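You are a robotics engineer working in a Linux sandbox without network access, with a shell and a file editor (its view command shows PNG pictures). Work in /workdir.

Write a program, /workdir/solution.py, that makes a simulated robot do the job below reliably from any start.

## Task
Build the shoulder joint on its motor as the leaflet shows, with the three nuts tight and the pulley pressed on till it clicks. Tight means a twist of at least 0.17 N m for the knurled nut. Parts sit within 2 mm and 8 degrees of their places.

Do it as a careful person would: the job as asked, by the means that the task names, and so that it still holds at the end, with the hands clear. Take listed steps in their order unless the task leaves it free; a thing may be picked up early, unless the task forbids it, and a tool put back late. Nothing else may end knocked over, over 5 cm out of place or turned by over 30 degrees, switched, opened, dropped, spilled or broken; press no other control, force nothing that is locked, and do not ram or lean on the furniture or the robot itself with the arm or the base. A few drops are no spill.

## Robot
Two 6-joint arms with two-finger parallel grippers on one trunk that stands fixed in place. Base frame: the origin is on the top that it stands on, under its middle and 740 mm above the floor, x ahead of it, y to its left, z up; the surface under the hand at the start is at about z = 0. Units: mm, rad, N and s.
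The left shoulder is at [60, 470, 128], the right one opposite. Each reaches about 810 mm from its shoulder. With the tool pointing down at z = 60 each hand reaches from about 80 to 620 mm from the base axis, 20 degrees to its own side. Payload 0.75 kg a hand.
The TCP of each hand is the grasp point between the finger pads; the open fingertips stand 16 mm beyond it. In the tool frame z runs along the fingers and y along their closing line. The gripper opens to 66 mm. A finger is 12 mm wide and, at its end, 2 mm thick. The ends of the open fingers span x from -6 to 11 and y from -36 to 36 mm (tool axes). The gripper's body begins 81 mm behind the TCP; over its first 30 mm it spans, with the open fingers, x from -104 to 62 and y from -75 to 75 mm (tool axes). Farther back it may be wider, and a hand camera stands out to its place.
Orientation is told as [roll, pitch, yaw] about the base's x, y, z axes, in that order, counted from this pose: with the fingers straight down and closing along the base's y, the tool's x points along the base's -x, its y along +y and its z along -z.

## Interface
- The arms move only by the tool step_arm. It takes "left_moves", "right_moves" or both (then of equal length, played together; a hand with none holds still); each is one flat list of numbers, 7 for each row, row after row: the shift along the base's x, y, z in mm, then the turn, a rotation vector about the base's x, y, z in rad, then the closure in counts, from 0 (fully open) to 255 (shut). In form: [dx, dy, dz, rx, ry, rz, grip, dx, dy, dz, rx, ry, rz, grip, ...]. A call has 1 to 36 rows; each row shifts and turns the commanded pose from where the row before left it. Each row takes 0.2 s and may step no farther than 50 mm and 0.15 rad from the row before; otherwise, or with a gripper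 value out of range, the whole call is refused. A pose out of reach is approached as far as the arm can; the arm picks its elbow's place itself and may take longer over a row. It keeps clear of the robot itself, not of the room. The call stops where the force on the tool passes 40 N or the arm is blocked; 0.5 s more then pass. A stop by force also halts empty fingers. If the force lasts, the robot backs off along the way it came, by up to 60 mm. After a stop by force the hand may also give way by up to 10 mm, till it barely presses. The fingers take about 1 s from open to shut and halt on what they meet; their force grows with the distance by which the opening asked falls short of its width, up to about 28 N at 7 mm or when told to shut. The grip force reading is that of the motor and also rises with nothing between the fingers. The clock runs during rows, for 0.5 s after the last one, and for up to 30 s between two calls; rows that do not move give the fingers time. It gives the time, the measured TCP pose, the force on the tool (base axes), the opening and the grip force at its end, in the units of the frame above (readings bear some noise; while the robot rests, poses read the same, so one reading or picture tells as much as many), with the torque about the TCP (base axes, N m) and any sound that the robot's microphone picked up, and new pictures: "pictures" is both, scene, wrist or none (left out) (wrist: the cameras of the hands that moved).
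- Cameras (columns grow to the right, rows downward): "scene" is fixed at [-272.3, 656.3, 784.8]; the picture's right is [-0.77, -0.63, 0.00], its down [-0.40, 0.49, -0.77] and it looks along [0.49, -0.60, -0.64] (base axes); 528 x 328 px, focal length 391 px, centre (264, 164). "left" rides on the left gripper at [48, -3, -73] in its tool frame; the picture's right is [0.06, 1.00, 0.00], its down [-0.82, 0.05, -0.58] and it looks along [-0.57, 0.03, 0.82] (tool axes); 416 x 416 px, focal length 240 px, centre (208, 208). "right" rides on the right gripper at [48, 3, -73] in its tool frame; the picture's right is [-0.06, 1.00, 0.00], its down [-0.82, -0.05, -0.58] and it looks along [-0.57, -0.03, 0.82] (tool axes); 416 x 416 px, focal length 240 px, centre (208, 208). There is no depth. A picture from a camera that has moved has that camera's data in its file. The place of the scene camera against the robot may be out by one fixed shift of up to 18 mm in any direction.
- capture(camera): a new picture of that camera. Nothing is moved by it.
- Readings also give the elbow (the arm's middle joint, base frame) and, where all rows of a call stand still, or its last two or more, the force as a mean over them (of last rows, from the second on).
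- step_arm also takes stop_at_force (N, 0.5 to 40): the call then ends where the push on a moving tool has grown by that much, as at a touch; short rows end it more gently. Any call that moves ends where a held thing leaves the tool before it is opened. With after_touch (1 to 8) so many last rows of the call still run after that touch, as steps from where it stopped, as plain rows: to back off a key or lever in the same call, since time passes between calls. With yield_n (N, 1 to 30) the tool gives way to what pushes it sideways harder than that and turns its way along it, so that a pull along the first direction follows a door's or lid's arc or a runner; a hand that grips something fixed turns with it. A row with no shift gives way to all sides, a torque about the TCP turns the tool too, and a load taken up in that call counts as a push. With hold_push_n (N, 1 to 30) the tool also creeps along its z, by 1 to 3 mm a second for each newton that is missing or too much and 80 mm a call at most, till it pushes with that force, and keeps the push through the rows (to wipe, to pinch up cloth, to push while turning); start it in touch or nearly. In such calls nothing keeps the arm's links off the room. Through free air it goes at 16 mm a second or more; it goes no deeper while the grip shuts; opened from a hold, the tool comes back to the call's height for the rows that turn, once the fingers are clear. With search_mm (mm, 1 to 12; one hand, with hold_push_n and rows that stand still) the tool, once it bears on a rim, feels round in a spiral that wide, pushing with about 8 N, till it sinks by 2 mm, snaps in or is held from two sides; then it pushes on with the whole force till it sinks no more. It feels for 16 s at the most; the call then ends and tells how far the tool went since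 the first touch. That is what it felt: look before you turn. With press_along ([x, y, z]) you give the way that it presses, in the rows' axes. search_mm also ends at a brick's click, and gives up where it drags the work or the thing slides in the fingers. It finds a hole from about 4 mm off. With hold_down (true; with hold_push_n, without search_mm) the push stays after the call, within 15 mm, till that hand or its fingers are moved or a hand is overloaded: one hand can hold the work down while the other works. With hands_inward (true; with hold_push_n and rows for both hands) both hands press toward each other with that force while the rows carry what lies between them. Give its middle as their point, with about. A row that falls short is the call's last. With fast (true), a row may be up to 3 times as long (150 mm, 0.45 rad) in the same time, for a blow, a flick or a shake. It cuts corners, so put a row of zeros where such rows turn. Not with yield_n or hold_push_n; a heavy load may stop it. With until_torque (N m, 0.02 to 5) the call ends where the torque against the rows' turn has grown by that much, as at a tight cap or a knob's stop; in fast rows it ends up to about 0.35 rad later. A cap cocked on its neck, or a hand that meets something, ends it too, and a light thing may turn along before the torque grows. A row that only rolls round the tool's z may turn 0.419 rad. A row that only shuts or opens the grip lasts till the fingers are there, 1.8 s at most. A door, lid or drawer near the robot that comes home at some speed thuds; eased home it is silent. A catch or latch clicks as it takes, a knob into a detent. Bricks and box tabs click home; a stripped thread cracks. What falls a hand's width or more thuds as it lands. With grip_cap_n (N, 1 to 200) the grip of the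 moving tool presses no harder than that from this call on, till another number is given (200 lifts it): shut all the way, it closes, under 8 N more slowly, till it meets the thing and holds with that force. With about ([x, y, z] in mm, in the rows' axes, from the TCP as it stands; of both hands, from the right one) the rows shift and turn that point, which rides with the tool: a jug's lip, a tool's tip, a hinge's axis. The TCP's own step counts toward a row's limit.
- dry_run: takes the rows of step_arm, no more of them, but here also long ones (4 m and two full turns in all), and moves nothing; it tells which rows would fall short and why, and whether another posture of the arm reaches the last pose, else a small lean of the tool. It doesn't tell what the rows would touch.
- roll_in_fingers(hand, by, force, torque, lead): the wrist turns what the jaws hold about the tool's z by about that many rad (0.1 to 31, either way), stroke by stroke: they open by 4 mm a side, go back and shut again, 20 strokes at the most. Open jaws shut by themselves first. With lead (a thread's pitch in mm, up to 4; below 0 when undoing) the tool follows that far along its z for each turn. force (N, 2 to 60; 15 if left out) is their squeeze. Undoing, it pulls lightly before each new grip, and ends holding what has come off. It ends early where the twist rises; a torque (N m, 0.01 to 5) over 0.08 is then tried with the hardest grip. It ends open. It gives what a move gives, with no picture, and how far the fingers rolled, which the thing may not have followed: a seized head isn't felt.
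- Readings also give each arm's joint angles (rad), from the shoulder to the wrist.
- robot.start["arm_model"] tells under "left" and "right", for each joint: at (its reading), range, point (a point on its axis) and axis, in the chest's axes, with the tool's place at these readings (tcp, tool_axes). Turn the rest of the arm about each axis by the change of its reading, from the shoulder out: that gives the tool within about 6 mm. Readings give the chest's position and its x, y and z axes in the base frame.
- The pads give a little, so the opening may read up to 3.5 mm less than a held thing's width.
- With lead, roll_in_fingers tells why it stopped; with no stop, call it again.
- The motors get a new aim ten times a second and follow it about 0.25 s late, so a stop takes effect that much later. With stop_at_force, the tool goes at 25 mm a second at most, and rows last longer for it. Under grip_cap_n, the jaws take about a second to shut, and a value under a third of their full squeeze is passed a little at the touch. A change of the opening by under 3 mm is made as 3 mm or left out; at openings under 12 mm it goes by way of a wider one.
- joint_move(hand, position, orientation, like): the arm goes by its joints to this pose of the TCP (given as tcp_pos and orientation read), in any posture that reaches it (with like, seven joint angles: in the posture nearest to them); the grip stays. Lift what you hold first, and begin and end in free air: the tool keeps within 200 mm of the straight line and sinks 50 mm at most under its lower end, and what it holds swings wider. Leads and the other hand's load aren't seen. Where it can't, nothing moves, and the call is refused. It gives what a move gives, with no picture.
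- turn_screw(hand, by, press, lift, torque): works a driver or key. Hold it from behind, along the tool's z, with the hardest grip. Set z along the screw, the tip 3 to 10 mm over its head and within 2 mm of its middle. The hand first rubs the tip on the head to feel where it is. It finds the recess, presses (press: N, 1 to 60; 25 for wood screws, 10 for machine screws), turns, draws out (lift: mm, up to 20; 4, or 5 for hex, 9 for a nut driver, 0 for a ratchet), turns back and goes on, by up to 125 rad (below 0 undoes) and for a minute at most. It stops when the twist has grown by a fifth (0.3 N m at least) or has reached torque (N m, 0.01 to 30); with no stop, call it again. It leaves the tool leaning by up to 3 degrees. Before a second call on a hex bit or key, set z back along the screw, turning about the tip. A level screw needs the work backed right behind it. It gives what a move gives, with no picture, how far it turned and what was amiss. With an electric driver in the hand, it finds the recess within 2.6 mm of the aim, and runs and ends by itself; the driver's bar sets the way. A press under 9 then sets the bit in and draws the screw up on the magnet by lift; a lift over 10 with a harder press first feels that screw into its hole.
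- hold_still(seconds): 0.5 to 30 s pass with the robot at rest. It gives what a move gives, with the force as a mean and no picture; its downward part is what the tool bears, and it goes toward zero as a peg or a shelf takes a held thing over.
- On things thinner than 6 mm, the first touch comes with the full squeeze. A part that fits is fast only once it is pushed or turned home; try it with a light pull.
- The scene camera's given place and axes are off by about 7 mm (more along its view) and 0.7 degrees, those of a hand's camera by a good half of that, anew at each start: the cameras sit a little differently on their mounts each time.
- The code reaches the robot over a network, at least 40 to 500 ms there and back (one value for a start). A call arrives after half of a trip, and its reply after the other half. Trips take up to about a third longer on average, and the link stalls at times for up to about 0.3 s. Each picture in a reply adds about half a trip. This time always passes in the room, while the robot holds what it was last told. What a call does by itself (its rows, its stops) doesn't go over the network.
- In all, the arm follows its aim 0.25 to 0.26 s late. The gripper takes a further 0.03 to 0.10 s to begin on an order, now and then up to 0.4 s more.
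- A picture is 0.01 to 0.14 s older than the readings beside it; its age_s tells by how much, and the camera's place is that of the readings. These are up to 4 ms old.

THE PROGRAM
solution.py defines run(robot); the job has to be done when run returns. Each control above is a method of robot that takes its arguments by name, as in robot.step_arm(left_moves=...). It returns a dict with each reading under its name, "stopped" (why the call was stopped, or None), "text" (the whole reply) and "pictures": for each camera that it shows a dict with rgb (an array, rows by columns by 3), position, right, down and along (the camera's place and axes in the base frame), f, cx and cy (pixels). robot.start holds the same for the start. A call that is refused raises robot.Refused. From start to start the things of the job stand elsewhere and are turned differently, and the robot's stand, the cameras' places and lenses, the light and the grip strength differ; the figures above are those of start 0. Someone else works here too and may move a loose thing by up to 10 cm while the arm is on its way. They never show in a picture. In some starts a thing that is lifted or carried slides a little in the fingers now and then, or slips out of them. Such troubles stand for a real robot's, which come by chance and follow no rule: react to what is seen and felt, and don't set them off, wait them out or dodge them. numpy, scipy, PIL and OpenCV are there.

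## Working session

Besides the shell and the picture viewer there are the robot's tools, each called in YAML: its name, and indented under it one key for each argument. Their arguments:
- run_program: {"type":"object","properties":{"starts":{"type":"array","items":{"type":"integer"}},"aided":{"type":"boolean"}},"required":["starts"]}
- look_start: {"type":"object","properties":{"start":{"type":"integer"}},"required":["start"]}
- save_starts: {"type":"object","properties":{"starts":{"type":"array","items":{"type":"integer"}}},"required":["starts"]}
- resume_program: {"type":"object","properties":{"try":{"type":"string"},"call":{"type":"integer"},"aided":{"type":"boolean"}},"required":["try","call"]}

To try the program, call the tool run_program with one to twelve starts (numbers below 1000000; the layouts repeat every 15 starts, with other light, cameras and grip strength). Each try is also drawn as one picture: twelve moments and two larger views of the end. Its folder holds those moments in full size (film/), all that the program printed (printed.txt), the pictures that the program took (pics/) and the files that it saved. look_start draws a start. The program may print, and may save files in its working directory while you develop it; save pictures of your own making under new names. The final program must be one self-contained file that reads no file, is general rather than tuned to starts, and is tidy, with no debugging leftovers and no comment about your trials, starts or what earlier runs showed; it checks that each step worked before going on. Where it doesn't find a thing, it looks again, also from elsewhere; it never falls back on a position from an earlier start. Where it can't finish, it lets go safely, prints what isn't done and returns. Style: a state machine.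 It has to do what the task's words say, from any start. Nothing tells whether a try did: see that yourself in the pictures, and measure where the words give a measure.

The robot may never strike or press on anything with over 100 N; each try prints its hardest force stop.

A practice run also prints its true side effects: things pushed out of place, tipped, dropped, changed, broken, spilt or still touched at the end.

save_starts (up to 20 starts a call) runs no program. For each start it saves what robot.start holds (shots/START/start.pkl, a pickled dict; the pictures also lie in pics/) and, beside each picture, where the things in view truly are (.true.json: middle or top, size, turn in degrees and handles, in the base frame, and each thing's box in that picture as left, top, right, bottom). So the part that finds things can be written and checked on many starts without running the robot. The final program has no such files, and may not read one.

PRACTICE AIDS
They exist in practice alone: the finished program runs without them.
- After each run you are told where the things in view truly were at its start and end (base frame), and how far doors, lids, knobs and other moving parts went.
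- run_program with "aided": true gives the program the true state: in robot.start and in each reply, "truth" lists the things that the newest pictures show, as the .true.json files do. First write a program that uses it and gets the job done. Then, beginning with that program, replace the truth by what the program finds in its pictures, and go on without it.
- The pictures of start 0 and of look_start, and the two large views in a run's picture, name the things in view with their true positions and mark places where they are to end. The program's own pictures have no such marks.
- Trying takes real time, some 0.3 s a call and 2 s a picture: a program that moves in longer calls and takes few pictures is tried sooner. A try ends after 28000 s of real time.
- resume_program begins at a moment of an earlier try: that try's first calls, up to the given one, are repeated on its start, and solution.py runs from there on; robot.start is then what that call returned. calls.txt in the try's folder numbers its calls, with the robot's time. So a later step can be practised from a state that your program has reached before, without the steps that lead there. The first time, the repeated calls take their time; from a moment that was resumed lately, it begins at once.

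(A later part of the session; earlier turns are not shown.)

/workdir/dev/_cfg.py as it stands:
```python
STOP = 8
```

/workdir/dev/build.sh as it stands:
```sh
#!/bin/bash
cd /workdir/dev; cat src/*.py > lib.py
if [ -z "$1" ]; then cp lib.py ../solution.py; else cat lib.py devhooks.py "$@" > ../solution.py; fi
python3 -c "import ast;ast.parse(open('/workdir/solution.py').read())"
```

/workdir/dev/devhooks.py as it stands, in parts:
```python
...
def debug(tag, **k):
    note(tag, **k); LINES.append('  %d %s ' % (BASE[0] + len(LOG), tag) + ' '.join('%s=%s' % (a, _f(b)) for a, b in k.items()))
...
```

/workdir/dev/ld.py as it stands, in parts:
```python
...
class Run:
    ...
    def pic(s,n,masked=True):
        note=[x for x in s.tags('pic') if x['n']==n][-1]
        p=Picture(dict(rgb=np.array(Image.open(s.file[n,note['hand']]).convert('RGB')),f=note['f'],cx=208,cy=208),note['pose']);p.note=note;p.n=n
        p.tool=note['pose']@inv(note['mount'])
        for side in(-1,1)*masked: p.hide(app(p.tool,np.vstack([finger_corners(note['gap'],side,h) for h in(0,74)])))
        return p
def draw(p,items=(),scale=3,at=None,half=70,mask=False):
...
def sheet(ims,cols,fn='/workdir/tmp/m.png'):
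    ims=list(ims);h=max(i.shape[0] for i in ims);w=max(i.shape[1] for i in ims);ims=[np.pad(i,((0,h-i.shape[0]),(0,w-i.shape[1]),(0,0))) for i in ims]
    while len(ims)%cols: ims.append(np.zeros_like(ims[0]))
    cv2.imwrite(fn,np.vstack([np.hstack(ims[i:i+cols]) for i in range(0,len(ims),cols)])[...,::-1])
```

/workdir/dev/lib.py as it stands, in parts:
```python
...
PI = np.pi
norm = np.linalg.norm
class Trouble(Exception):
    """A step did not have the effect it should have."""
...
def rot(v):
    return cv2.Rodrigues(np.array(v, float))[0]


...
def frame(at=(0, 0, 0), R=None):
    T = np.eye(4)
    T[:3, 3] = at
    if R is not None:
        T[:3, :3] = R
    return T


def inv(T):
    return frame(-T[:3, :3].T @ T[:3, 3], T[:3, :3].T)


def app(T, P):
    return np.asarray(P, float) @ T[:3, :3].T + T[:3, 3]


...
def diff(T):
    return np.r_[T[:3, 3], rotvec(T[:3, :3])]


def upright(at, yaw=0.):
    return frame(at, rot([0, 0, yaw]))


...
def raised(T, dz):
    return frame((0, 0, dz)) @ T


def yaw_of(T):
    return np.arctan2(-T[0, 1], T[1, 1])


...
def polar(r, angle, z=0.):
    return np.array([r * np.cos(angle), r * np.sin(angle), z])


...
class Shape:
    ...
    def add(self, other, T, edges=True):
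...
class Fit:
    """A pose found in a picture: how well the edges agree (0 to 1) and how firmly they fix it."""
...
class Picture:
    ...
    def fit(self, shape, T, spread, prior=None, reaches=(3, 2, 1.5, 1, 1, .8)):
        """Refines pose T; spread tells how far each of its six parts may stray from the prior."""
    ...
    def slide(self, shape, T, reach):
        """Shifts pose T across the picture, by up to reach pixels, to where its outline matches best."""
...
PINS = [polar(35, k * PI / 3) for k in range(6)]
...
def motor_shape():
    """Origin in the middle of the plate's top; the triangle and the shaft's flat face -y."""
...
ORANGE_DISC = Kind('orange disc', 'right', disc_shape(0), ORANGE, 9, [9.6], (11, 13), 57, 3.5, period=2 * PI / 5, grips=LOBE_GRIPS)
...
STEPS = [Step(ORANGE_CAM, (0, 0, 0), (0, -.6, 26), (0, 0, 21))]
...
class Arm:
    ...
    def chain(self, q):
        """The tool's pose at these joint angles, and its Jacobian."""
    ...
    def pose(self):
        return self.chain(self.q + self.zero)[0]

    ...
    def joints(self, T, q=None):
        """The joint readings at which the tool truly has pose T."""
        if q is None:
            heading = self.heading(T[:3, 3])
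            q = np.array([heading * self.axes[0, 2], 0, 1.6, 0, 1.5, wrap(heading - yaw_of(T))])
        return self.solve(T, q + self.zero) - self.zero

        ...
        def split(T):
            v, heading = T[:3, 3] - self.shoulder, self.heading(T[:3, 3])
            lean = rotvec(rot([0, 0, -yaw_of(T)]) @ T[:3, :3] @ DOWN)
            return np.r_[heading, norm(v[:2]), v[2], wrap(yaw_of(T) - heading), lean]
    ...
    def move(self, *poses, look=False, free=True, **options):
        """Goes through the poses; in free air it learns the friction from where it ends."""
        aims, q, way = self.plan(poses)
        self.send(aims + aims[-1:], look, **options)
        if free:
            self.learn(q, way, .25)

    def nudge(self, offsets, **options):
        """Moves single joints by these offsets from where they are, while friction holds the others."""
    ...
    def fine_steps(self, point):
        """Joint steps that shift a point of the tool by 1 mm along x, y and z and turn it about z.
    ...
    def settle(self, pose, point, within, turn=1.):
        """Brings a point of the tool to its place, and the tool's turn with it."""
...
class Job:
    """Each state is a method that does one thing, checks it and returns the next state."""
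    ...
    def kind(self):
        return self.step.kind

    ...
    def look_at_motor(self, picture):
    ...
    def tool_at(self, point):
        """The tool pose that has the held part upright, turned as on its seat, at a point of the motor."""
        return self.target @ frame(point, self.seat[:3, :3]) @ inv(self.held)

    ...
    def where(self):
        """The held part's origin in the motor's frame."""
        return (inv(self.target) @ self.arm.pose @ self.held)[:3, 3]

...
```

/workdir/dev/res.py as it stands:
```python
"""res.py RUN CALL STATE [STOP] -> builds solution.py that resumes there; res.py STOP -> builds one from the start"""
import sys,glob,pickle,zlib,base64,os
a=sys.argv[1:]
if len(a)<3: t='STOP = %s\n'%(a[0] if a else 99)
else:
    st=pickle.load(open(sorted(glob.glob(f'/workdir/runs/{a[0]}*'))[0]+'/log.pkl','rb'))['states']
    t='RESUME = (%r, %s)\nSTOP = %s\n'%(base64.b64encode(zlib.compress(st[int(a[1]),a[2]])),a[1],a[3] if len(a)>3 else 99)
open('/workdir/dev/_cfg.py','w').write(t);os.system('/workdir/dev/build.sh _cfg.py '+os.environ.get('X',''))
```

```bash
cd /workdir; cat runs/014_start0/trace.txt | head -150
```

```text
0 START orange cam t=0
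2 NEXT_PART orange cam t=3.1
14 SURVEY orange cam t=34.6
  18 stock items=[('roller', 0, 258), ('washer', 134, 138), ('blue cam', 197, 218), ('roller', 48, 271), ('roller', 13, 210), ('orange cam', 295, 122), ('sleeve', 74, 174), ('sleeve', 86, 126), ('roller', 61, 223), ('sleeve', 97, 284), ('nut', 270, 386), ('nut', 270, 244), ('nut', 321, 170), ('roller', 26, 162), ('roller', 38, 114)]
18 CHOOSE orange cam t=52.7
  19 choose kind=orange cam cost=32.74 at=[295.46 122.89 -0.10] roll=-0.65 lean=0.00
19 APPROACH orange cam t=52.7
  20 refit score=0.89 cnt=157 d=[-0.77 1.22 -0.35 0.01 -0.01 -3.60] z=-0.46
20 TAKE orange cam t=60.0
  22 refit score=0.85 cnt=160 d=[0.07 0.07 0.42 0.00 -0.01 -1.40] z=-0.03
  28 take gap=18.00 force=27.90 off=[-0.57 0.21 -0.05]
  29 held score=0.84 cnt=106 d=[-0.39 0.05 -0.35 -0.08 -0.03 -0.09] gap=18.00
29 CARRY orange cam t=71.8
  30 held score=0.80 cnt=107 d=[-0.04 -0.01 -0.03 -0.06 0.02 0.06] gap=18.00
  30 motor score=0.78 cnt=741 d=[-0.15 0.32 -0.09 0.03 0.09 0.02]
30 INSERT orange cam t=76.1
  31 held score=0.78 cnt=107 d=[0.00 -0.03 -0.04 -0.05 -0.03 0.19] gap=18.00
  31 motor score=0.74 cnt=736 d=[-0.15 0.18 -0.12 0.04 0.03 0.03]
  36 hover off=[0.32 0.01 2.99]
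  37 plunge off=[-1.14 0.19 -3.85] F=[-2.0, 6.4, -0.5]
  40 hover off=[0.12 0.19 2.99]
  41 plunge off=[0.65 -0.12 -1.43] F=[-0.8, 0.9, 2.2]
  42 wiggle at=[0.81 0.01 14.24] F=[0.4, -2.7, 1.6]
  43 down off=[0.48 0.51 8.47] F=[3.8, -11.9, -0.7]
  44 down off=[0.15 0.36 1.39] F=[-0.4, 2.5, 1.5]
  45 down off=[0.84 0.18 -0.41] F=[-0.7, 2.3, 6.0]
45 RELEASE orange cam t=100.6
48 CHECK orange cam t=104.9
  49 motor score=0.74 cnt=1027 d=[0.00 0.21 -0.10 0.01 -0.00 0.04]
  49 check score=0.84 cnt=110 d=[0.28 -0.11 -0.13 0.04 -0.04 -0.08]
49 NEXT_PART roller t=106.7
49 CHOOSE roller t=106.7
  50 choose kind=roller cost=48.74 at=[38.95 114.01 7.96] roll=0.23 lean=0.00
50 APPROACH roller t=106.7
  51 refit score=0.78 cnt=111 d=[0.15 0.99 -0.27 0.01 -0.02 -0.00] z=7.68
51 TAKE roller t=112.3
  53 refit score=0.73 cnt=117 d=[-0.18 0.30 0.12 0.01 -0.02 0.00] z=7.81
  57 take gap=11.50 force=28.50 off=[-0.61 -0.03 0.10]
  58 held score=0.90 cnt=60 d=[0.14 0.08 -0.28 -0.06 -0.22 -0.00] gap=11.50
58 CARRY roller t=122.1
  59 held score=0.83 cnt=60 d=[-0.06 0.02 -0.11 -0.06 -0.12 -0.00] gap=11.50
  59 motor score=0.78 cnt=665 d=[0.03 0.43 -0.15 0.16 0.17 -0.01]
59 INSERT roller t=128.0
  60 held score=0.81 cnt=60 d=[0.11 -0.00 -0.09 -0.02 -0.15 0.00] gap=11.50
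  60 motor score=0.77 cnt=639 d=[-0.04 0.38 -0.13 0.14 0.19 0.04]
  64 hover off=[0.42 -0.01 2.52]
  65 plunge off=[-0.12 0.22 -2.72] F=[-2.2, 2.3, 0.9]
  66 down off=[-0.10 0.18 13.31] F=[3.0, -8.8, 1.5]
  67 down off=[-0.29 -0.18 4.98] F=[-1.4, 8.1, 0.2]
  68 down off=[-0.06 -0.19 -0.00] F=[-0.4, -1.1, 5.6]
68 RELEASE roller t=139.6
71 CHECK roller t=144.5
  72 motor score=0.75 cnt=908 d=[-0.06 0.49 -0.30 0.03 0.18 0.13]
  72 check score=0.80 cnt=89 d=[0.03 0.11 -0.85 -0.01 0.03 -0.00]
72 NEXT_PART roller t=146.7
72 CHOOSE roller t=146.7
  73 choose kind=roller cost=0.82 at=[26.53 162.45 7.97] roll=0.45 lean=0.00
73 APPROACH roller t=146.7
  74 refit score=0.84 cnt=111 d=[0.24 0.48 -0.27 0.01 -0.02 -0.00] z=7.69
74 TAKE roller t=152.5
  76 refit score=0.75 cnt=117 d=[-0.05 0.30 -0.10 -0.01 -0.03 -0.00] z=7.59
  77 take gap=11.50 force=28.30 off=[-0.16 -0.58 0.08]
  78 held score=0.90 cnt=60 d=[0.43 0.05 -0.03 -0.05 -0.22 -0.00] gap=11.50
78 CARRY roller t=159.2
  79 held score=0.75 cnt=60 d=[-0.08 0.04 0.04 0.03 -0.06 -0.00] gap=11.50
  79 motor score=0.79 cnt=733 d=[-0.09 0.10 0.08 0.04 0.09 0.01]
79 INSERT roller t=164.5
  80 held score=0.80 cnt=60 d=[-0.01 -0.01 0.06 0.04 -0.02 -0.00] gap=11.50
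  80 motor score=0.77 cnt=638 d=[-0.24 0.02 -0.03 -0.01 0.09 -0.10]
  90 hover off=[0.07 0.06 2.51]
  91 plunge off=[0.04 0.31 -2.83] F=[-1.0, 3.9, 1.2]
  92 down off=[0.21 -0.03 12.46] F=[-0.4, -1.6, 2.2]
  93 down off=[0.22 0.65 4.37] F=[1.1, -1.0, 3.1]
  94 down off=[-0.03 0.02 -0.44] F=[1.8, -3.5, 8.6]
94 RELEASE roller t=182.0
97 CHECK roller t=186.0
  98 motor score=0.77 cnt=1049 d=[-0.31 0.21 -0.15 0.03 0.17 -0.08]
  98 check score=0.69 cnt=89 d=[0.00 0.04 -1.00 0.01 0.04 -0.00]
98 NEXT_PART roller t=187.8
98 CHOOSE roller t=187.8
  99 choose kind=roller cost=2.21 at=[61.46 223.02 7.95] roll=-0.01 lean=0.00
99 APPROACH roller t=187.8
  100 refit score=0.82 cnt=110 d=[-2.40 2.85 -0.14 0.00 -0.01 0.00] z=7.81
100 TAKE roller t=192.8
  102 refit score=0.77 cnt=117 d=[0.11 0.05 -0.12 0.01 -0.03 -0.00] z=7.69
  103 take gap=11.80 force=27.70 off=[-0.02 -0.19 0.03]
  104 held score=0.90 cnt=60 d=[1.09 0.07 0.42 -0.03 -0.12 -0.00] gap=11.80
104 CARRY roller t=199.5
  105 held score=0.85 cnt=60 d=[-0.04 -0.02 0.10 -0.01 0.11 0.00] gap=11.80
  105 motor score=0.73 cnt=756 d=[-0.07 0.61 0.38 -0.04 0.02 0.00]
105 INSERT roller t=204.6
  106 held score=0.86 cnt=60 d=[0.01 -0.02 -0.02 -0.03 0.07 0.00] gap=11.80
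  106 motor score=0.71 cnt=748 d=[0.08 0.40 -0.10 -0.03 0.09 -0.02]
  118 hover off=[-1.25 -0.24 3.02]
  119 plunge off=[-0.84 -0.26 -1.22] F=[-0.6, 1.7, 3.3]
  120 wiggle at=[-17.51 30.05 16.05] F=[-0.9, 1.9, -0.2]
  121 down off=[0.24 -0.30 10.50] F=[3.5, -11.7, -1.1]
  122 down off=[0.29 0.02 4.09] F=[0.2, -2.2, 3.1]
  123 down off=[0.31 -0.26 -0.65] F=[-0.2, -3.1, 7.2]
123 RELEASE roller t=231.5
126 CHECK roller t=235.8
  127 motor score=0.70 cnt=1230 d=[-0.09 0.26 0.11 -0.09 0.14 -0.04]
  127 check score=0.75 cnt=88 d=[0.08 0.05 -0.49 -0.16 0.07 0.00]
127 NEXT_PART roller t=237.6
127 CHOOSE roller t=237.6
  128 choose kind=roller cost=0.00 at=[13.06 210.45 7.93] roll=0.00 lean=0.00
128 APPROACH roller t=237.6
  129 refit score=0.84 cnt=109 d=[-4.58 2.16 -0.19 0.01 -0.02 -0.00] z=7.75
129 TAKE roller t=242.8
  131 refit score=0.78 cnt=117 d=[0.35 0.19 -0.20 0.01 -0.03 -0.00] z=7.55
  132 take gap=11.80 force=28.00 off=[0.44 0.33 0.57]
  133 held score=0.90 cnt=63 d=[0.42 0.08 -0.13 -0.03 -0.32 0.00] gap=11.80
133 CARRY roller t=249.5
  134 held score=0.69 cnt=63 d=[-0.02 -0.01 -0.02 -0.05 -0.00 -0.00] gap=11.80
  134 motor score=0.75 cnt=718 d=[-0.00 -0.22 -0.20 0.05 -0.02 0.14]
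134 INSERT roller t=254.6
  135 held score=0.72 cnt=63 d=[0.14 0.03 -0.03 0.02 0.05 -0.00] gap=11.80
  135 motor score=0.74 cnt=694 d=[0.01 -0.04 -0.32 0.12 -0.00 0.08]
  142 hover off=[0.21 0.08 2.09]
  143 plunge off=[0.55 0.22 -3.74] F=[0.7, -0.8, 2.6]
  144 down off=[0.16 0.09 11.34] F=[-0.8, -1.4, 2.9]
  145 down off=[0.02 0.07 4.23] F=[0.4, -1.2, 2.8]
  146 down off=[0.58 0.11 -0.07] F=[1.0, -0.4, 10.0]
146 RELEASE roller t=269.0
149 CHECK roller t=273.0
  150 motor score=0.71 cnt=1375 d=[0.18 -0.12 0.03 0.06 -0.07 -0.05]
  150 check score=0.72 cnt=89 d=[0.05 0.15 -0.31 -0.07 -0.02 0.00]
150 NEXT_PART roller t=274.8
150 CHOOSE roller t=274.8
  151 choose kind=roller cost=0.71 at=[48.82 271.61 7.95] roll=0.06 lean=0.00
151 APPROACH roller t=274.8
  152 refit score=0.83 cnt=109 d=[-4.91 3.46 -0.16 0.01 -0.01 -0.00] z=7.79
152 TAKE roller t=279.8
  154 refit score=0.78 cnt=117 d=[0.16 0.16 -0.00 0.02 -0.03 -0.00] z=7.79
  155 take gap=11.80 force=28.50 off=[0.48 -0.39 0.15]
  156 held score=0.90 cnt=63 d=[0.18 0.02 -0.02 0.11 -0.24 -0.00] gap=11.80
156 CARRY roller t=286.5
  157 held score=0.82 cnt=63 d=[-0.07 0.05 0.07 0.09 -0.05 0.00] gap=11.80
  157 motor score=0.70 cnt=929 d=[0.23 0.16 -0.26 0.04 0.00 -0.03]
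157 INSERT roller t=291.8
  158 held score=0.80 cnt=63 d=[0.02 -0.01 0.01 0.02 -0.07 0.00] gap=11.80
  158 motor score=0.72 cnt=892 d=[0.14 0.14 -0.17 0.12 0.10 -0.11]
  170 hover off=[-0.27 -0.14 2.49]
  171 plunge off=[-0.14 0.02 -4.25] F=[-0.3, 5.6, 1.3]
  172 down off=[0.76 0.14 9.63] F=[-1.0, 0.2, 2.1]
  173 down off=[0.61 0.02 1.62] F=[0.3, -1.3, 3.2]
  174 down off=[0.54 -0.15 -0.27] F=[1.2, -5.8, 8.8]
174 RELEASE roller t=311.2
177 CHECK roller t=315.3
  178 motor score=0.69 cnt=1381 d=[0.11 0.05 -0.19 -0.02 -0.00 -0.04]
```

```bash
cd /workdir; cat runs/014_start0/trace.txt | tail -n +151 | cut -c1-260
```

```text
  178 check score=0.66 cnt=88 d=[0.09 0.03 -0.03 0.03 0.04 -0.00]
178 NEXT_PART roller t=317.2
178 CHOOSE roller t=317.2
  179 choose kind=roller cost=0.05 at=[0.35 258.89 7.93] roll=-0.07 lean=0.00
179 APPROACH roller t=317.2
  180 refit score=0.85 cnt=107 d=[-8.24 1.27 -0.16 0.02 -0.01 -0.00] z=7.77
180 TAKE roller t=322.4
  182 refit score=0.80 cnt=117 d=[0.60 -0.09 -0.07 0.00 -0.02 -0.00] z=7.70
  183 take gap=11.50 force=28.00 off=[0.44 0.10 -0.19]
  184 held score=0.86 cnt=62 d=[0.02 0.02 -0.19 0.03 -0.08 -0.00] gap=11.50
184 CARRY roller t=329.1
  185 held score=0.74 cnt=62 d=[-0.11 -0.05 0.04 0.03 0.05 -0.00] gap=11.50
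  185 motor score=0.76 cnt=1068 d=[0.18 0.37 0.01 0.03 0.09 -0.00]
185 INSERT roller t=335.8
  186 held score=0.74 cnt=62 d=[0.09 0.06 -0.09 0.08 0.03 -0.00] gap=11.50
  186 motor score=0.76 cnt=993 d=[0.52 0.72 0.01 0.11 0.07 0.02]
  198 hover off=[0.57 -0.22 2.46]
  199 plunge off=[-0.16 0.12 -3.38] F=[0.7, 0.1, 2.8]
  200 down off=[-0.43 -0.27 11.25] F=[-2.6, 9.7, 0.4]
  201 down off=[-0.42 -0.42 3.64] F=[-0.4, -1.9, 2.6]
  202 down off=[-0.26 -0.47 -0.68] F=[-1.1, 0.2, 5.7]
202 RELEASE roller t=355.2
205 CHECK roller t=359.9
  206 motor score=0.72 cnt=1383 d=[0.16 0.16 -0.06 0.00 -0.01 0.03]
  206 check score=0.72 cnt=89 d=[0.13 0.05 -0.08 -0.02 0.08 -0.00]
206 NEXT_PART orange disc t=361.9
219 SURVEY orange disc t=397.3
  223 stock items=[('orange disc', 86, -179), ('blue disc', 171, -149), ('hub', -13, -255), ('pulley', 140, -302), ('cover', 297, -186)]
223 CHOOSE orange disc t=416.9
  224 choose kind=orange disc cost=141.74 at=[86.41 -179.17 -0.61] roll=0.30 lean=0.00
224 APPROACH orange disc t=416.9
  225 refit score=0.95 cnt=493 d=[0.24 -0.71 -0.30 0.01 -0.02 0.00] z=-0.91
225 TAKE orange disc t=422.6
  227 refit score=0.93 cnt=492 d=[0.35 -0.09 0.47 0.03 -0.05 0.05] z=-0.45
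  228 take gap=56.10 force=27.90 off=[0.45 0.49 0.22]
  229 held score=0.85 cnt=448 d=[-0.28 -0.02 0.75 -0.05 -0.15 -0.34] gap=56.10
229 CARRY orange disc t=429.2
  230 held score=0.83 cnt=448 d=[-0.03 0.05 0.07 0.03 -0.03 0.15] gap=56.10
  230 motor score=0.72 cnt=868 d=[-0.01 -0.66 -0.05 -0.00 0.05 0.09]
230 INSERT orange disc t=434.3
  231 held score=0.85 cnt=448 d=[0.01 0.04 0.09 0.02 0.03 -0.01] gap=56.10
  231 motor score=0.72 cnt=993 d=[-0.12 -0.69 -0.14 -0.12 0.06 0.11]
  240 hover off=[-0.33 0.21 2.29]
  241 plunge off=[-0.22 0.49 -0.22] F=[-2.8, -7.1, 4.4]
  242 wiggle at=[1.65 1.27 20.10] F=[-0.1, -0.4, 6.9]
  243 wiggle at=[1.74 2.02 18.98] F=[-1.9, -4.8, 4.8]
  244 down off=[-0.74 1.58 15.43] F=[1.4, 7.8, 5.3]
  245 wiggle at=[0.83 2.13 19.06] F=[-1.6, -5.0, 5.7]
  246 wiggle at=[0.47 2.89 18.42] F=[-1.6, -7.1, 4.7]
246 RELEASE orange disc t=477.6
249 CHECK orange disc t=481.6
  250 motor score=0.55 cnt=1812 d=[-0.08 -0.32 0.04 -0.07 0.04 0.12]
  250 check score=0.19 cnt=362 d=[-0.27 -0.03 0.51 0.00 -0.07 -0.21]
```

```bash
cd /workdir/dev; cat > v.py <<'E'
"""v.py RUN n1 n2 ... [scale=2] : shows pictures of these calls"""
from ld import *
import sys
o=dict(a.split('=') for a in sys.argv[2:] if '=' in a);R=Run(sys.argv[1]);ims=[]
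for a in sys.argv[2:]:
    if '=' in a: continue
    p=R.pic(int(a));h=float(o.get('half',0))
    ims.append(draw(p,[],int(o.get('scale',2)),app(p.tool,(4,0,float(o.get('z',20)))) if h else None,h))
sheet(ims,int(o.get('cols',2)))
E
python3 v.py 014_start0 229 231 250 206 scale=3 half=135
```

```text
(no output)
```

View /workdir/tmp/m.png

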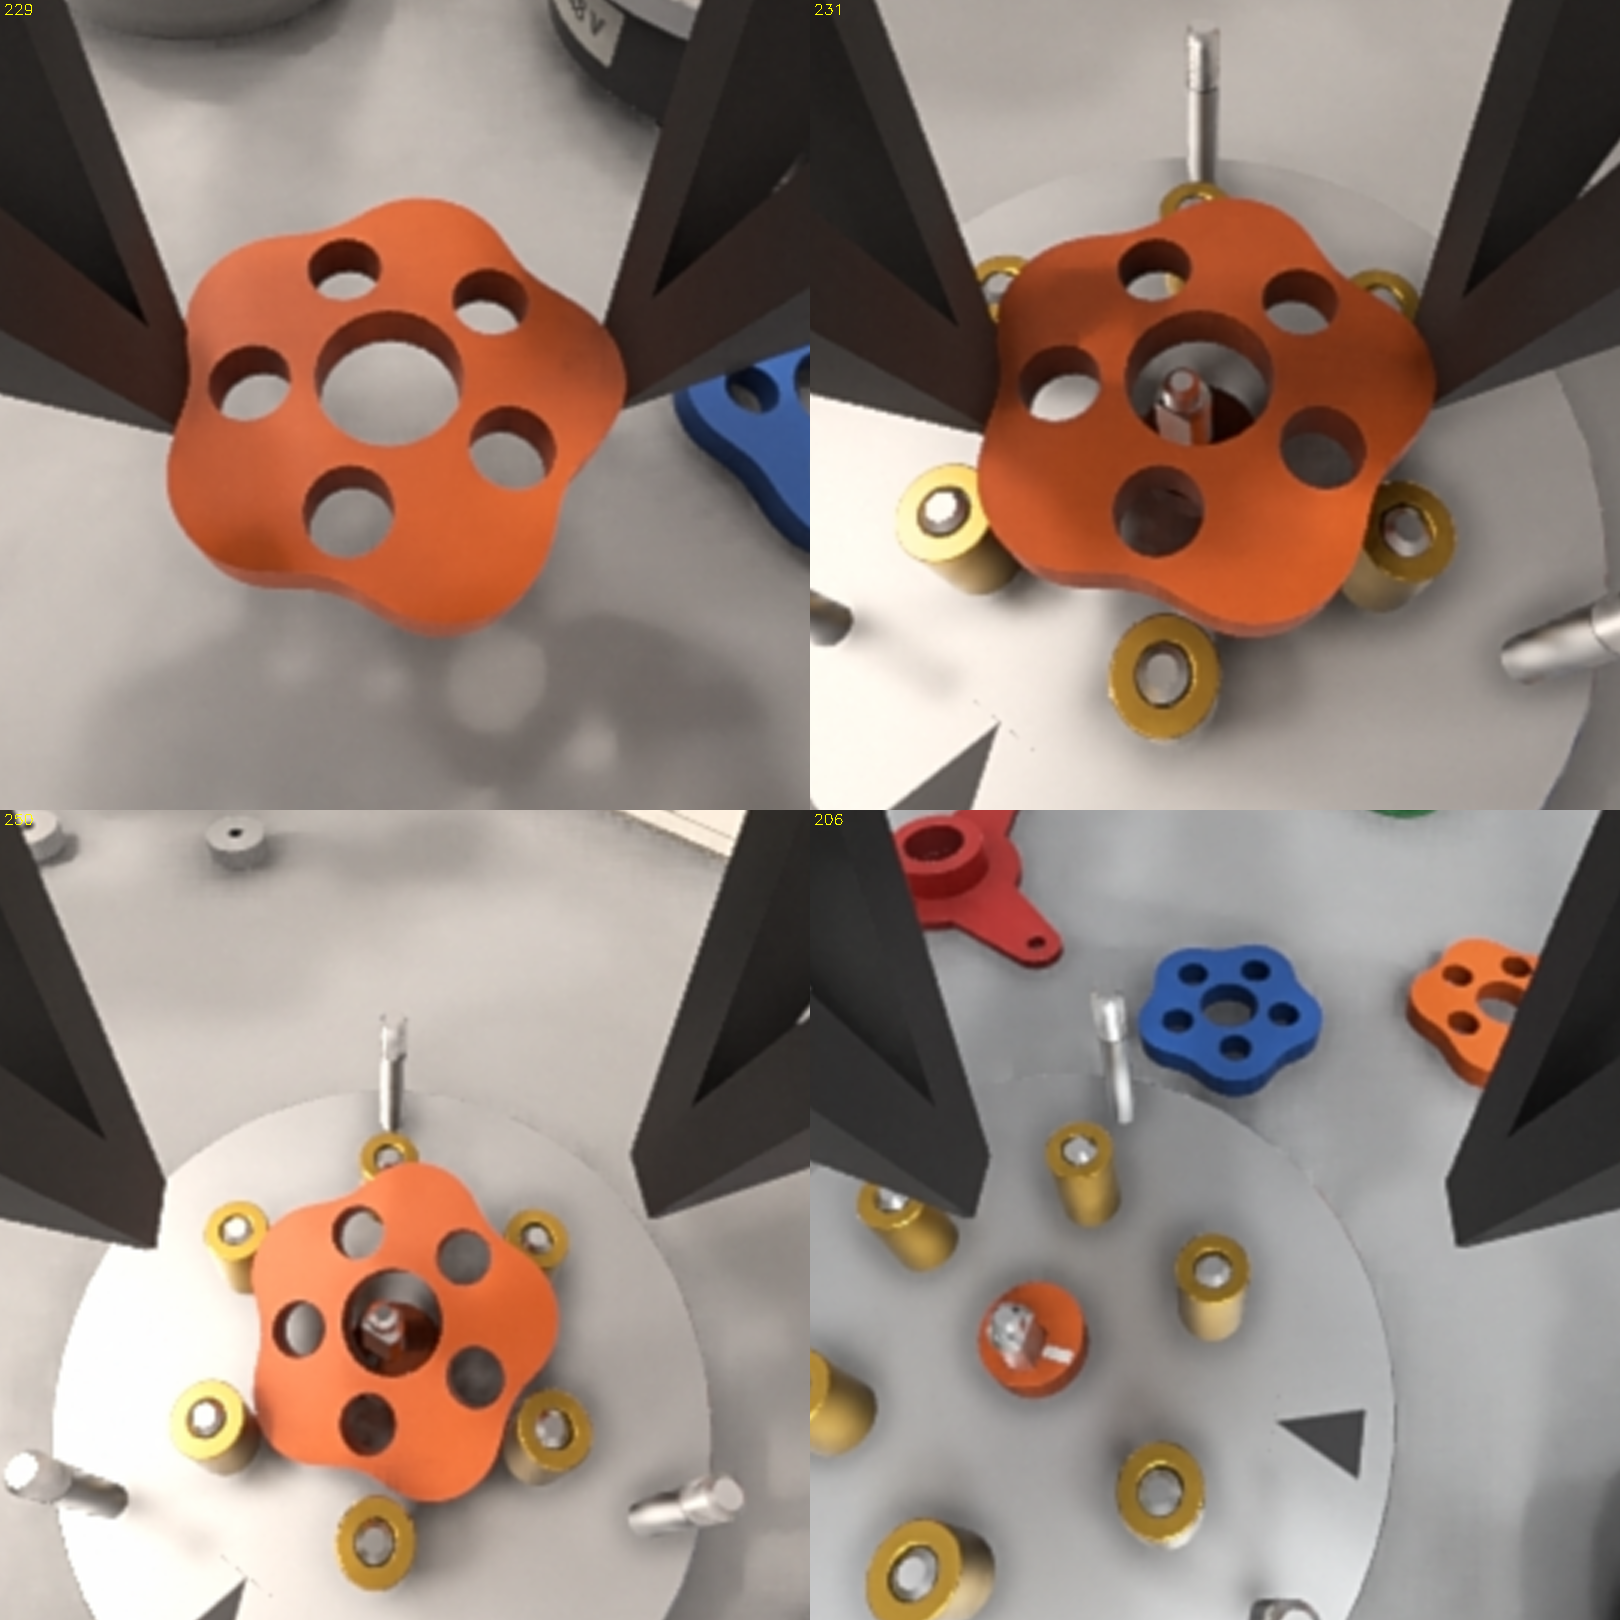

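```bash
cd /workdir/dev; cat > f8.py <<'E'
from ld import *
R=Run('014_start0');p=R.pic(250)
for l in R.log[::-1]:
    t=[t for t in l['reply'].get('truth') or [] if 'orange lobed' in t['name'] or 'motor' in t['name']]
    if t: print(l['n'],t);break
M=upright((173,-19.8,43.6),np.radians(-85));A=motor_shape()
for s in STEPS[:7]: A.add(s.kind.shape,s.seat)
M=p.fit(A,p.slide(A,M,20),(2,2,.7,.004,.004,.02)).pose
best=Fit(None)
for z in(10,14,18):
  for a in range(8):
    T=M@frame((2.5,0,z),rot(polar(.15,a*PI/4)));f=p.fit(ORANGE_DISC.shape,T,(3,3,5,.2,.2,.1),reaches=(6,4,3,2,1.5,1,1));best=max(best,f,key=lambda f:f.score)
print(best.score,diff(inv(M)@best.pose)*[1,1,1,57,57,57],'tool heading in motor frame',np.degrees(yaw_of(p.tool)-yaw_of(M)))
P,D=ORANGE_DISC.shape.points[:220].copy(),0;P[:,2]=0;Q=app(inv(M)@best.pose,P)
for pin in PINS: d=norm(Q[:,:2]-pin[:2],axis=1);print(pin,d.min()-6.4,Q[d.argmin(),2])
E
./build.sh; python3 f8.py
```

```text
250 [{'name': 'shoulder motor', 'centre': [174.0, -16.0, 43.0], 'size': [136.0, 136.0, 85.0], 'yaw': -85.0, 'tilt': 0, 'foot_top_z': [0.0, 85.0]}, {'name': 'orange lobed disc', 'centre': [177.0, -17.0, 62.0], 'size': [58.0, 59.0, 9.0], 'yaw': -157.0, 'tilt': 20, 'foot_top_z': [46.0, 79.0]}]
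0.9411809282940282 [ 1.57  3.6  13.13 19.15 -0.66 -1.63] tool heading in motor frame 125.16268529663658
[35.  0.  0.] 0.9130965134657565 11.73110052223857
[17.5  30.31  0.  ] -1.4266284447118682 20.987190302041896
[-17.5   30.31   0.  ] -1.5907442075256544 21.153636720482957
[-35.   0.   0.] -0.052763452740141936 12.00233058267494
[-17.5  -30.31   0.  ] 3.5180618844522993 3.9395701613451415
[ 17.5  -30.31   0.  ] 4.948555197881809 5.498083233034975
```

```bash
cd /workdir/dev; cat > x1.py <<'E'
def _insert(self):
    arm, step, kind = self.arm, self.step, self.kind
    base = self.seat.copy(); sgn = -1 if kind is ORANGE_DISC else 1
    def look():
        picture = arm.picture(); tool = arm.pose
        fit = picture.fit(kind.shape, tool @ self.held, (1, 1, .8, .05, .05, .03)); debug('held', score=fit.score, d=diff(inv(self.held) @ inv(tool) @ fit.pose))
        self.held = inv(tool) @ fit.pose; picture.in_front = [(kind.shape, fit.pose)]; self.target = self.look_at_motor(picture)
    for trial, (ex, ey) in enumerate(((0, 0), (0, .5), (0, -.5), (.4, .3), (-.4, -.3), (0, 0))):
        self.seat = frame((0, 0, 0), rot([0, sgn * .07, 0])) @ base
        mid = step.seat[:3, 3] * [1, 1, 0] + (ex, ey, 0); gate = mid + (-sgn * .8, 0, 22.07)
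        arm.move(self.tool_at(gate + (0, 0, 3)), look=True, free=trial == 0); look()
        lower = np.zeros(6); lower[1] = 1 / norm((arm.pose[:3, 3] - arm.shoulder)[:2])
        hover = arm.chain(arm.joints(self.tool_at(gate), arm.q) - 2 * lower + arm.zero)[0]
        arm.settle(hover, self.held[:3, 3], .3, .005); debug('hover', off=self.where() - mid, e=(ex, ey))
        def go(x, y, dz):
            steps = arm.fine_steps(self.held[:3, 3]); w = self.where(); d = self.target[:3, :3] @ np.array([mid[0] + x - w[0], mid[1] + y - w[1], 0])
            side = steps @ [*d[:2], 0, 0]; down = steps @ [0, 0, -dz, 0]
            arm.nudge([side * .5 + .2 * down, side + .4 * down, side + .7 * down, side + down]); debug('go', x=x, off=self.where() - mid, F=arm.reply['right_ft_force'])
        arm.nudge([lower * d for d in (1, 2, 3.2)]); debug('plunge', off=self.where() - mid)
        for k in range(6):
            go(sgn * 1.5 * (-1) ** k, 0, 2)
            if self.where()[2] < 17.5: break
        look()
        if self.where()[2] < 17.5 and trial == 5: break
        arm.move(raised(arm.pose, 27 - self.where()[2]), free=False)
    else: raise Trouble('no')
    self.seat = frame((0, 0, 0), rot([0, sgn * .04, 0])) @ base
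    for z in (14, 10.5): arm.move(self.tool_at(mid + (0, 0, z)), free=False); debug('down', off=self.where() - mid)
    for k in range(8):
        go(sgn * 1.2 * (-1) ** k, 0, 2)
        if self.where()[2] < 5.5: break
    look()
    return self.release
Job.insert = _insert; _insert.__name__ = 'insert'
E
X=x1.py python3 res.py 014_start0 230 insert 8; grep -n "^23[01] " ../runs/014_start0/calls.txt | cut -c1-100
```

```text
230:230 434.3 s step_arm
231:231 435.8 s step_arm
```

resume_program:
  try: "014_start0"
  call: 230
  aided: true

```text
start 0: the program ran to its end; ended at 581 s after 118 calls; force stops 0; side effects: none; picture: runs/015_start0/film.png
truly, at the start (base frame, mm): shoulder motor middle [174.0, -16.0, 43.0], turned -85.0 degrees; brass roller middle [-9.0, 258.0, 19.0], turned -76.0 degrees; brass roller middle [4.0, 210.0, 19.0], turned -76.0 degrees; brass roller middle [16.0, 162.0, 19.0], turned -76.0 degrees; brass roller middle [29.0, 113.0, 19.0], turned -76.0 degrees; brass roller middle [40.0, 271.0, 19.0], turned -76.0 degrees; brass roller middle [52.0, 222.0, 19.0], turned -76.0 degrees; spacer sleeve middle [65.0, 174.0, 23.0], turned -76.0 degrees; spacer sleeve middle [77.0, 126.0, 23.0], turned -76.0 degrees; spacer sleeve middle [88.0, 283.0, 23.0], turned -76.0 degrees; nylon washer middle [126.0, 138.0, 17.0], turned -76.0 degrees; orange cam middle [286.0, 122.0, 5.0], turned -99.0 degrees; orange lobed disc middle [89.0, -174.0, 5.0], turned -96.0 degrees; blue cam middle [188.0, 218.0, 5.0], turned -83.0 degrees; blue lobed disc middle [174.0, -147.0, 5.0], turned -102.0 degrees; output hub middle [-11.0, -253.0, 27.0], turned -86.0 degrees
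truly, at the end (base frame, mm): shoulder motor middle [174.0, -16.0, 43.0], turned -85.0 degrees; brass roller middle [145.0, -37.0, 55.0], turned -40.0 degrees; brass roller middle [171.0, 19.0, 55.0], turned -49.0 degrees; brass roller middle [206.0, -31.0, 55.0], turned -73.0 degrees; brass roller middle [177.0, -52.0, 55.0], turned -68.0 degrees; brass roller middle [142.0, -2.0, 55.0], turned -38.0 degrees; brass roller middle [203.0, 4.0, 55.0], turned -112.0 degrees; spacer sleeve middle [66.0, 181.0, 23.0], turned -77.0 degrees; spacer sleeve middle [78.0, 133.0, 23.0], turned -77.0 degrees; spacer sleeve middle [92.0, 291.0, 23.0], turned -77.0 degrees; nylon washer middle [126.0, 144.0, 17.0], turned -77.0 degrees; orange cam middle [174.0, -19.0, 49.0], turned -81.0 degrees; orange lobed disc middle [176.0, -19.0, 49.0], turned -155.0 degrees; blue cam middle [188.0, 218.0, 5.0], turned -83.0 degrees; blue lobed disc middle [174.0, -147.0, 5.0], turned -102.0 degrees; output hub middle [-11.0, -253.0, 27.0], turned -86.0 degrees
done 8 real 245
```

```bash
cd /workdir; cat runs/015_start0/trace.txt | cut -c1-200
```

```text
230 INSERT orange disc t=0
  231 held score=0.83 d=[0.00 0.06 0.14 0.06 0.13 -0.00]
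  231 motor score=0.72 cnt=941 d=[-0.03 -0.48 -0.08 -0.03 0.02 0.08]
  243 hover off=[-0.64 0.17 24.08] e=(0, 0)
  244 plunge off=[-0.85 0.38 21.31]
  245 go x=-1.50 off=[-0.32 0.27 18.18] F=[-1.1, -5.1, 0.7]
  246 go x=1.50 off=[0.93 0.21 16.58] F=[-0.6, -1.5, 1.7]
  247 held score=0.87 d=[0.02 0.08 0.16 0.26 -0.04 -0.12]
  247 motor score=0.72 cnt=1049 d=[-0.05 -0.65 0.28 -0.02 0.07 0.07]
  249 held score=0.86 d=[-0.01 0.00 -0.04 0.03 0.08 0.01]
  249 motor score=0.74 cnt=984 d=[-0.28 -0.59 0.07 -0.10 0.06 0.07]
  255 hover off=[0.44 0.07 24.26] e=(0, 0.5)
  256 plunge off=[0.31 0.41 21.48]
  257 go x=-1.50 off=[-0.73 0.33 19.74] F=[-0.4, 0.2, 2.9]
  258 go x=1.50 off=[0.08 0.61 19.80] F=[-1.6, -3.1, 3.9]
  259 go x=-1.50 off=[-0.49 0.28 19.77] F=[-0.3, -3.0, 6.5]
  260 go x=1.50 off=[0.12 0.97 19.50] F=[-1.4, -5.8, 3.3]
  261 go x=-1.50 off=[-0.45 0.53 19.69] F=[0.1, 0.2, 7.5]
  262 go x=1.50 off=[0.27 1.21 19.52] F=[0.5, -0.1, 4.8]
  263 held score=0.86 d=[0.01 -0.03 -0.03 -0.19 -0.02 -0.01]
  263 motor score=0.72 cnt=989 d=[-0.17 -0.55 0.11 -0.07 0.01 0.10]
  265 held score=0.86 d=[0.00 0.02 0.04 0.07 -0.04 -0.01]
  265 motor score=0.73 cnt=1020 d=[-0.13 -0.50 0.13 -0.02 0.09 0.08]
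  270 hover off=[0.65 0.16 23.63] e=(0, -0.5)
  271 plunge off=[0.64 0.06 21.83]
  272 go x=-1.50 off=[-0.99 0.37 20.52] F=[-0.2, 0.8, 2.6]
  273 go x=1.50 off=[0.77 0.46 19.52] F=[0.3, 5.6, 6.0]
  274 go x=-1.50 off=[0.11 0.72 18.66] F=[0.7, 3.5, 7.6]
  275 go x=1.50 off=[0.92 0.27 16.59] F=[-0.8, -0.9, 0.2]
  276 held score=0.87 d=[0.02 0.20 0.14 1.95 -0.08 -0.15]
  276 motor score=0.72 cnt=1065 d=[-0.11 -0.50 0.02 0.05 0.03 0.08]
  278 held score=0.85 d=[-0.02 0.01 -0.01 0.08 0.06 -0.03]
  278 motor score=0.70 cnt=995 d=[-0.12 -0.63 0.10 -0.03 -0.00 0.12]
  286 hover off=[0.31 0.07 23.61] e=(0.4, 0.3)
  287 plunge off=[1.22 0.95 20.77]
  288 go x=-1.50 off=[0.07 0.14 19.92] F=[-1.3, 0.3, 7.0]
  289 go x=1.50 off=[1.15 0.29 19.96] F=[-1.4, -1.5, 3.9]
  290 go x=-1.50 off=[-0.36 0.84 19.68] F=[-1.0, -5.8, 3.6]
  291 go x=1.50 off=[0.92 0.29 19.64] F=[-0.5, -0.1, 5.6]
  292 go x=-1.50 off=[0.59 0.28 19.63] F=[-2.3, -6.8, 4.7]
  293 go x=1.50 off=[1.66 0.01 19.68] F=[-1.4, -3.8, 4.9]
  294 held score=0.86 d=[0.02 -0.02 0.01 -0.22 -0.06 -0.00]
  294 motor score=0.72 cnt=1030 d=[-0.19 -0.67 -0.13 0.02 0.02 0.08]
  296 held score=0.84 d=[-0.01 0.02 0.04 0.05 0.06 -0.01]
  296 motor score=0.71 cnt=1005 d=[-0.11 -0.82 0.14 -0.02 0.02 0.09]
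  308 hover off=[0.62 1.07 23.46] e=(-0.4, -0.3)
  309 plunge off=[1.78 1.05 19.94]
  310 go x=-1.50 off=[-0.04 1.54 19.85] F=[0.1, 1.0, 6.9]
  311 go x=1.50 off=[0.26 1.18 19.87] F=[0.3, 5.1, 6.6]
  312 go x=-1.50 off=[-0.30 1.40 19.83] F=[0.5, 2.6, 8.7]
  313 go x=1.50 off=[0.42 1.13 19.85] F=[0.8, 1.8, 5.2]
  314 go x=-1.50 off=[-0.23 1.26 19.91] F=[0.0, 1.7, 8.5]
  315 go x=1.50 off=[0.63 1.13 19.85] F=[0.8, 1.1, 5.2]
  316 held score=0.85 d=[0.02 -0.03 -0.04 -0.21 -0.11 -0.04]
  316 motor score=0.72 cnt=1017 d=[-0.14 -0.68 0.03 -0.07 -0.00 0.10]
  318 held score=0.86 d=[-0.02 -0.01 0.02 -0.06 0.14 0.02]
  318 motor score=0.73 cnt=1000 d=[-0.00 -0.40 0.19 0.01 -0.06 0.09]
  330 hover off=[1.58 -0.61 23.07] e=(0, 0)
  331 plunge off=[3.22 -0.44 20.03]
  332 go x=-1.50 off=[-0.27 -0.07 17.26] F=[0.0, 0.8, 2.5]
  333 held score=0.86 d=[-0.01 0.11 -0.03 1.36 -0.03 -0.08]
  333 motor score=0.72 cnt=1054 d=[-0.09 -0.84 -0.04 -0.07 -0.02 0.09]
  334 down off=[1.16 -0.24 13.63]
  335 down off=[-0.47 0.22 10.49]
  336 go x=-1.20 off=[-0.19 0.09 8.89] F=[0.7, 1.6, 3.8]
  337 go x=1.20 off=[0.59 0.68 8.10] F=[-0.1, -1.1, 2.9]
  338 go x=-1.20 off=[0.16 0.80 7.77] F=[0.3, 0.1, 4.6]
  339 go x=1.20 off=[0.39 0.82 7.69] F=[-0.7, -2.8, 4.6]
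  340 go x=-1.20 off=[0.27 0.88 7.67] F=[0.1, 0.6, 7.8]
  341 go x=1.20 off=[0.36 0.78 7.58] F=[0.1, 1.9, 5.5]
  342 go x=-1.20 off=[0.27 0.88 7.57] F=[0.4, 2.8, 9.3]
  343 go x=1.20 off=[0.41 0.76 7.65] F=[-0.3, -0.5, 4.5]
  344 held score=0.88 d=[0.03 0.01 0.03 0.03 -0.10 0.02]
  344 motor score=0.72 cnt=1106 d=[-0.27 -0.88 0.41 -0.08 0.04 0.15]
344 RELEASE orange disc t=575.9
347 CHECK orange disc t=580.1
  348 motor score=0.64 cnt=1807 d=[0.07 -0.41 -0.04 -0.02 0.05 0.08]
  348 check score=0.92 cnt=355 d=[0.48 0.50 -0.68 -0.06 0.01 1.72]
```

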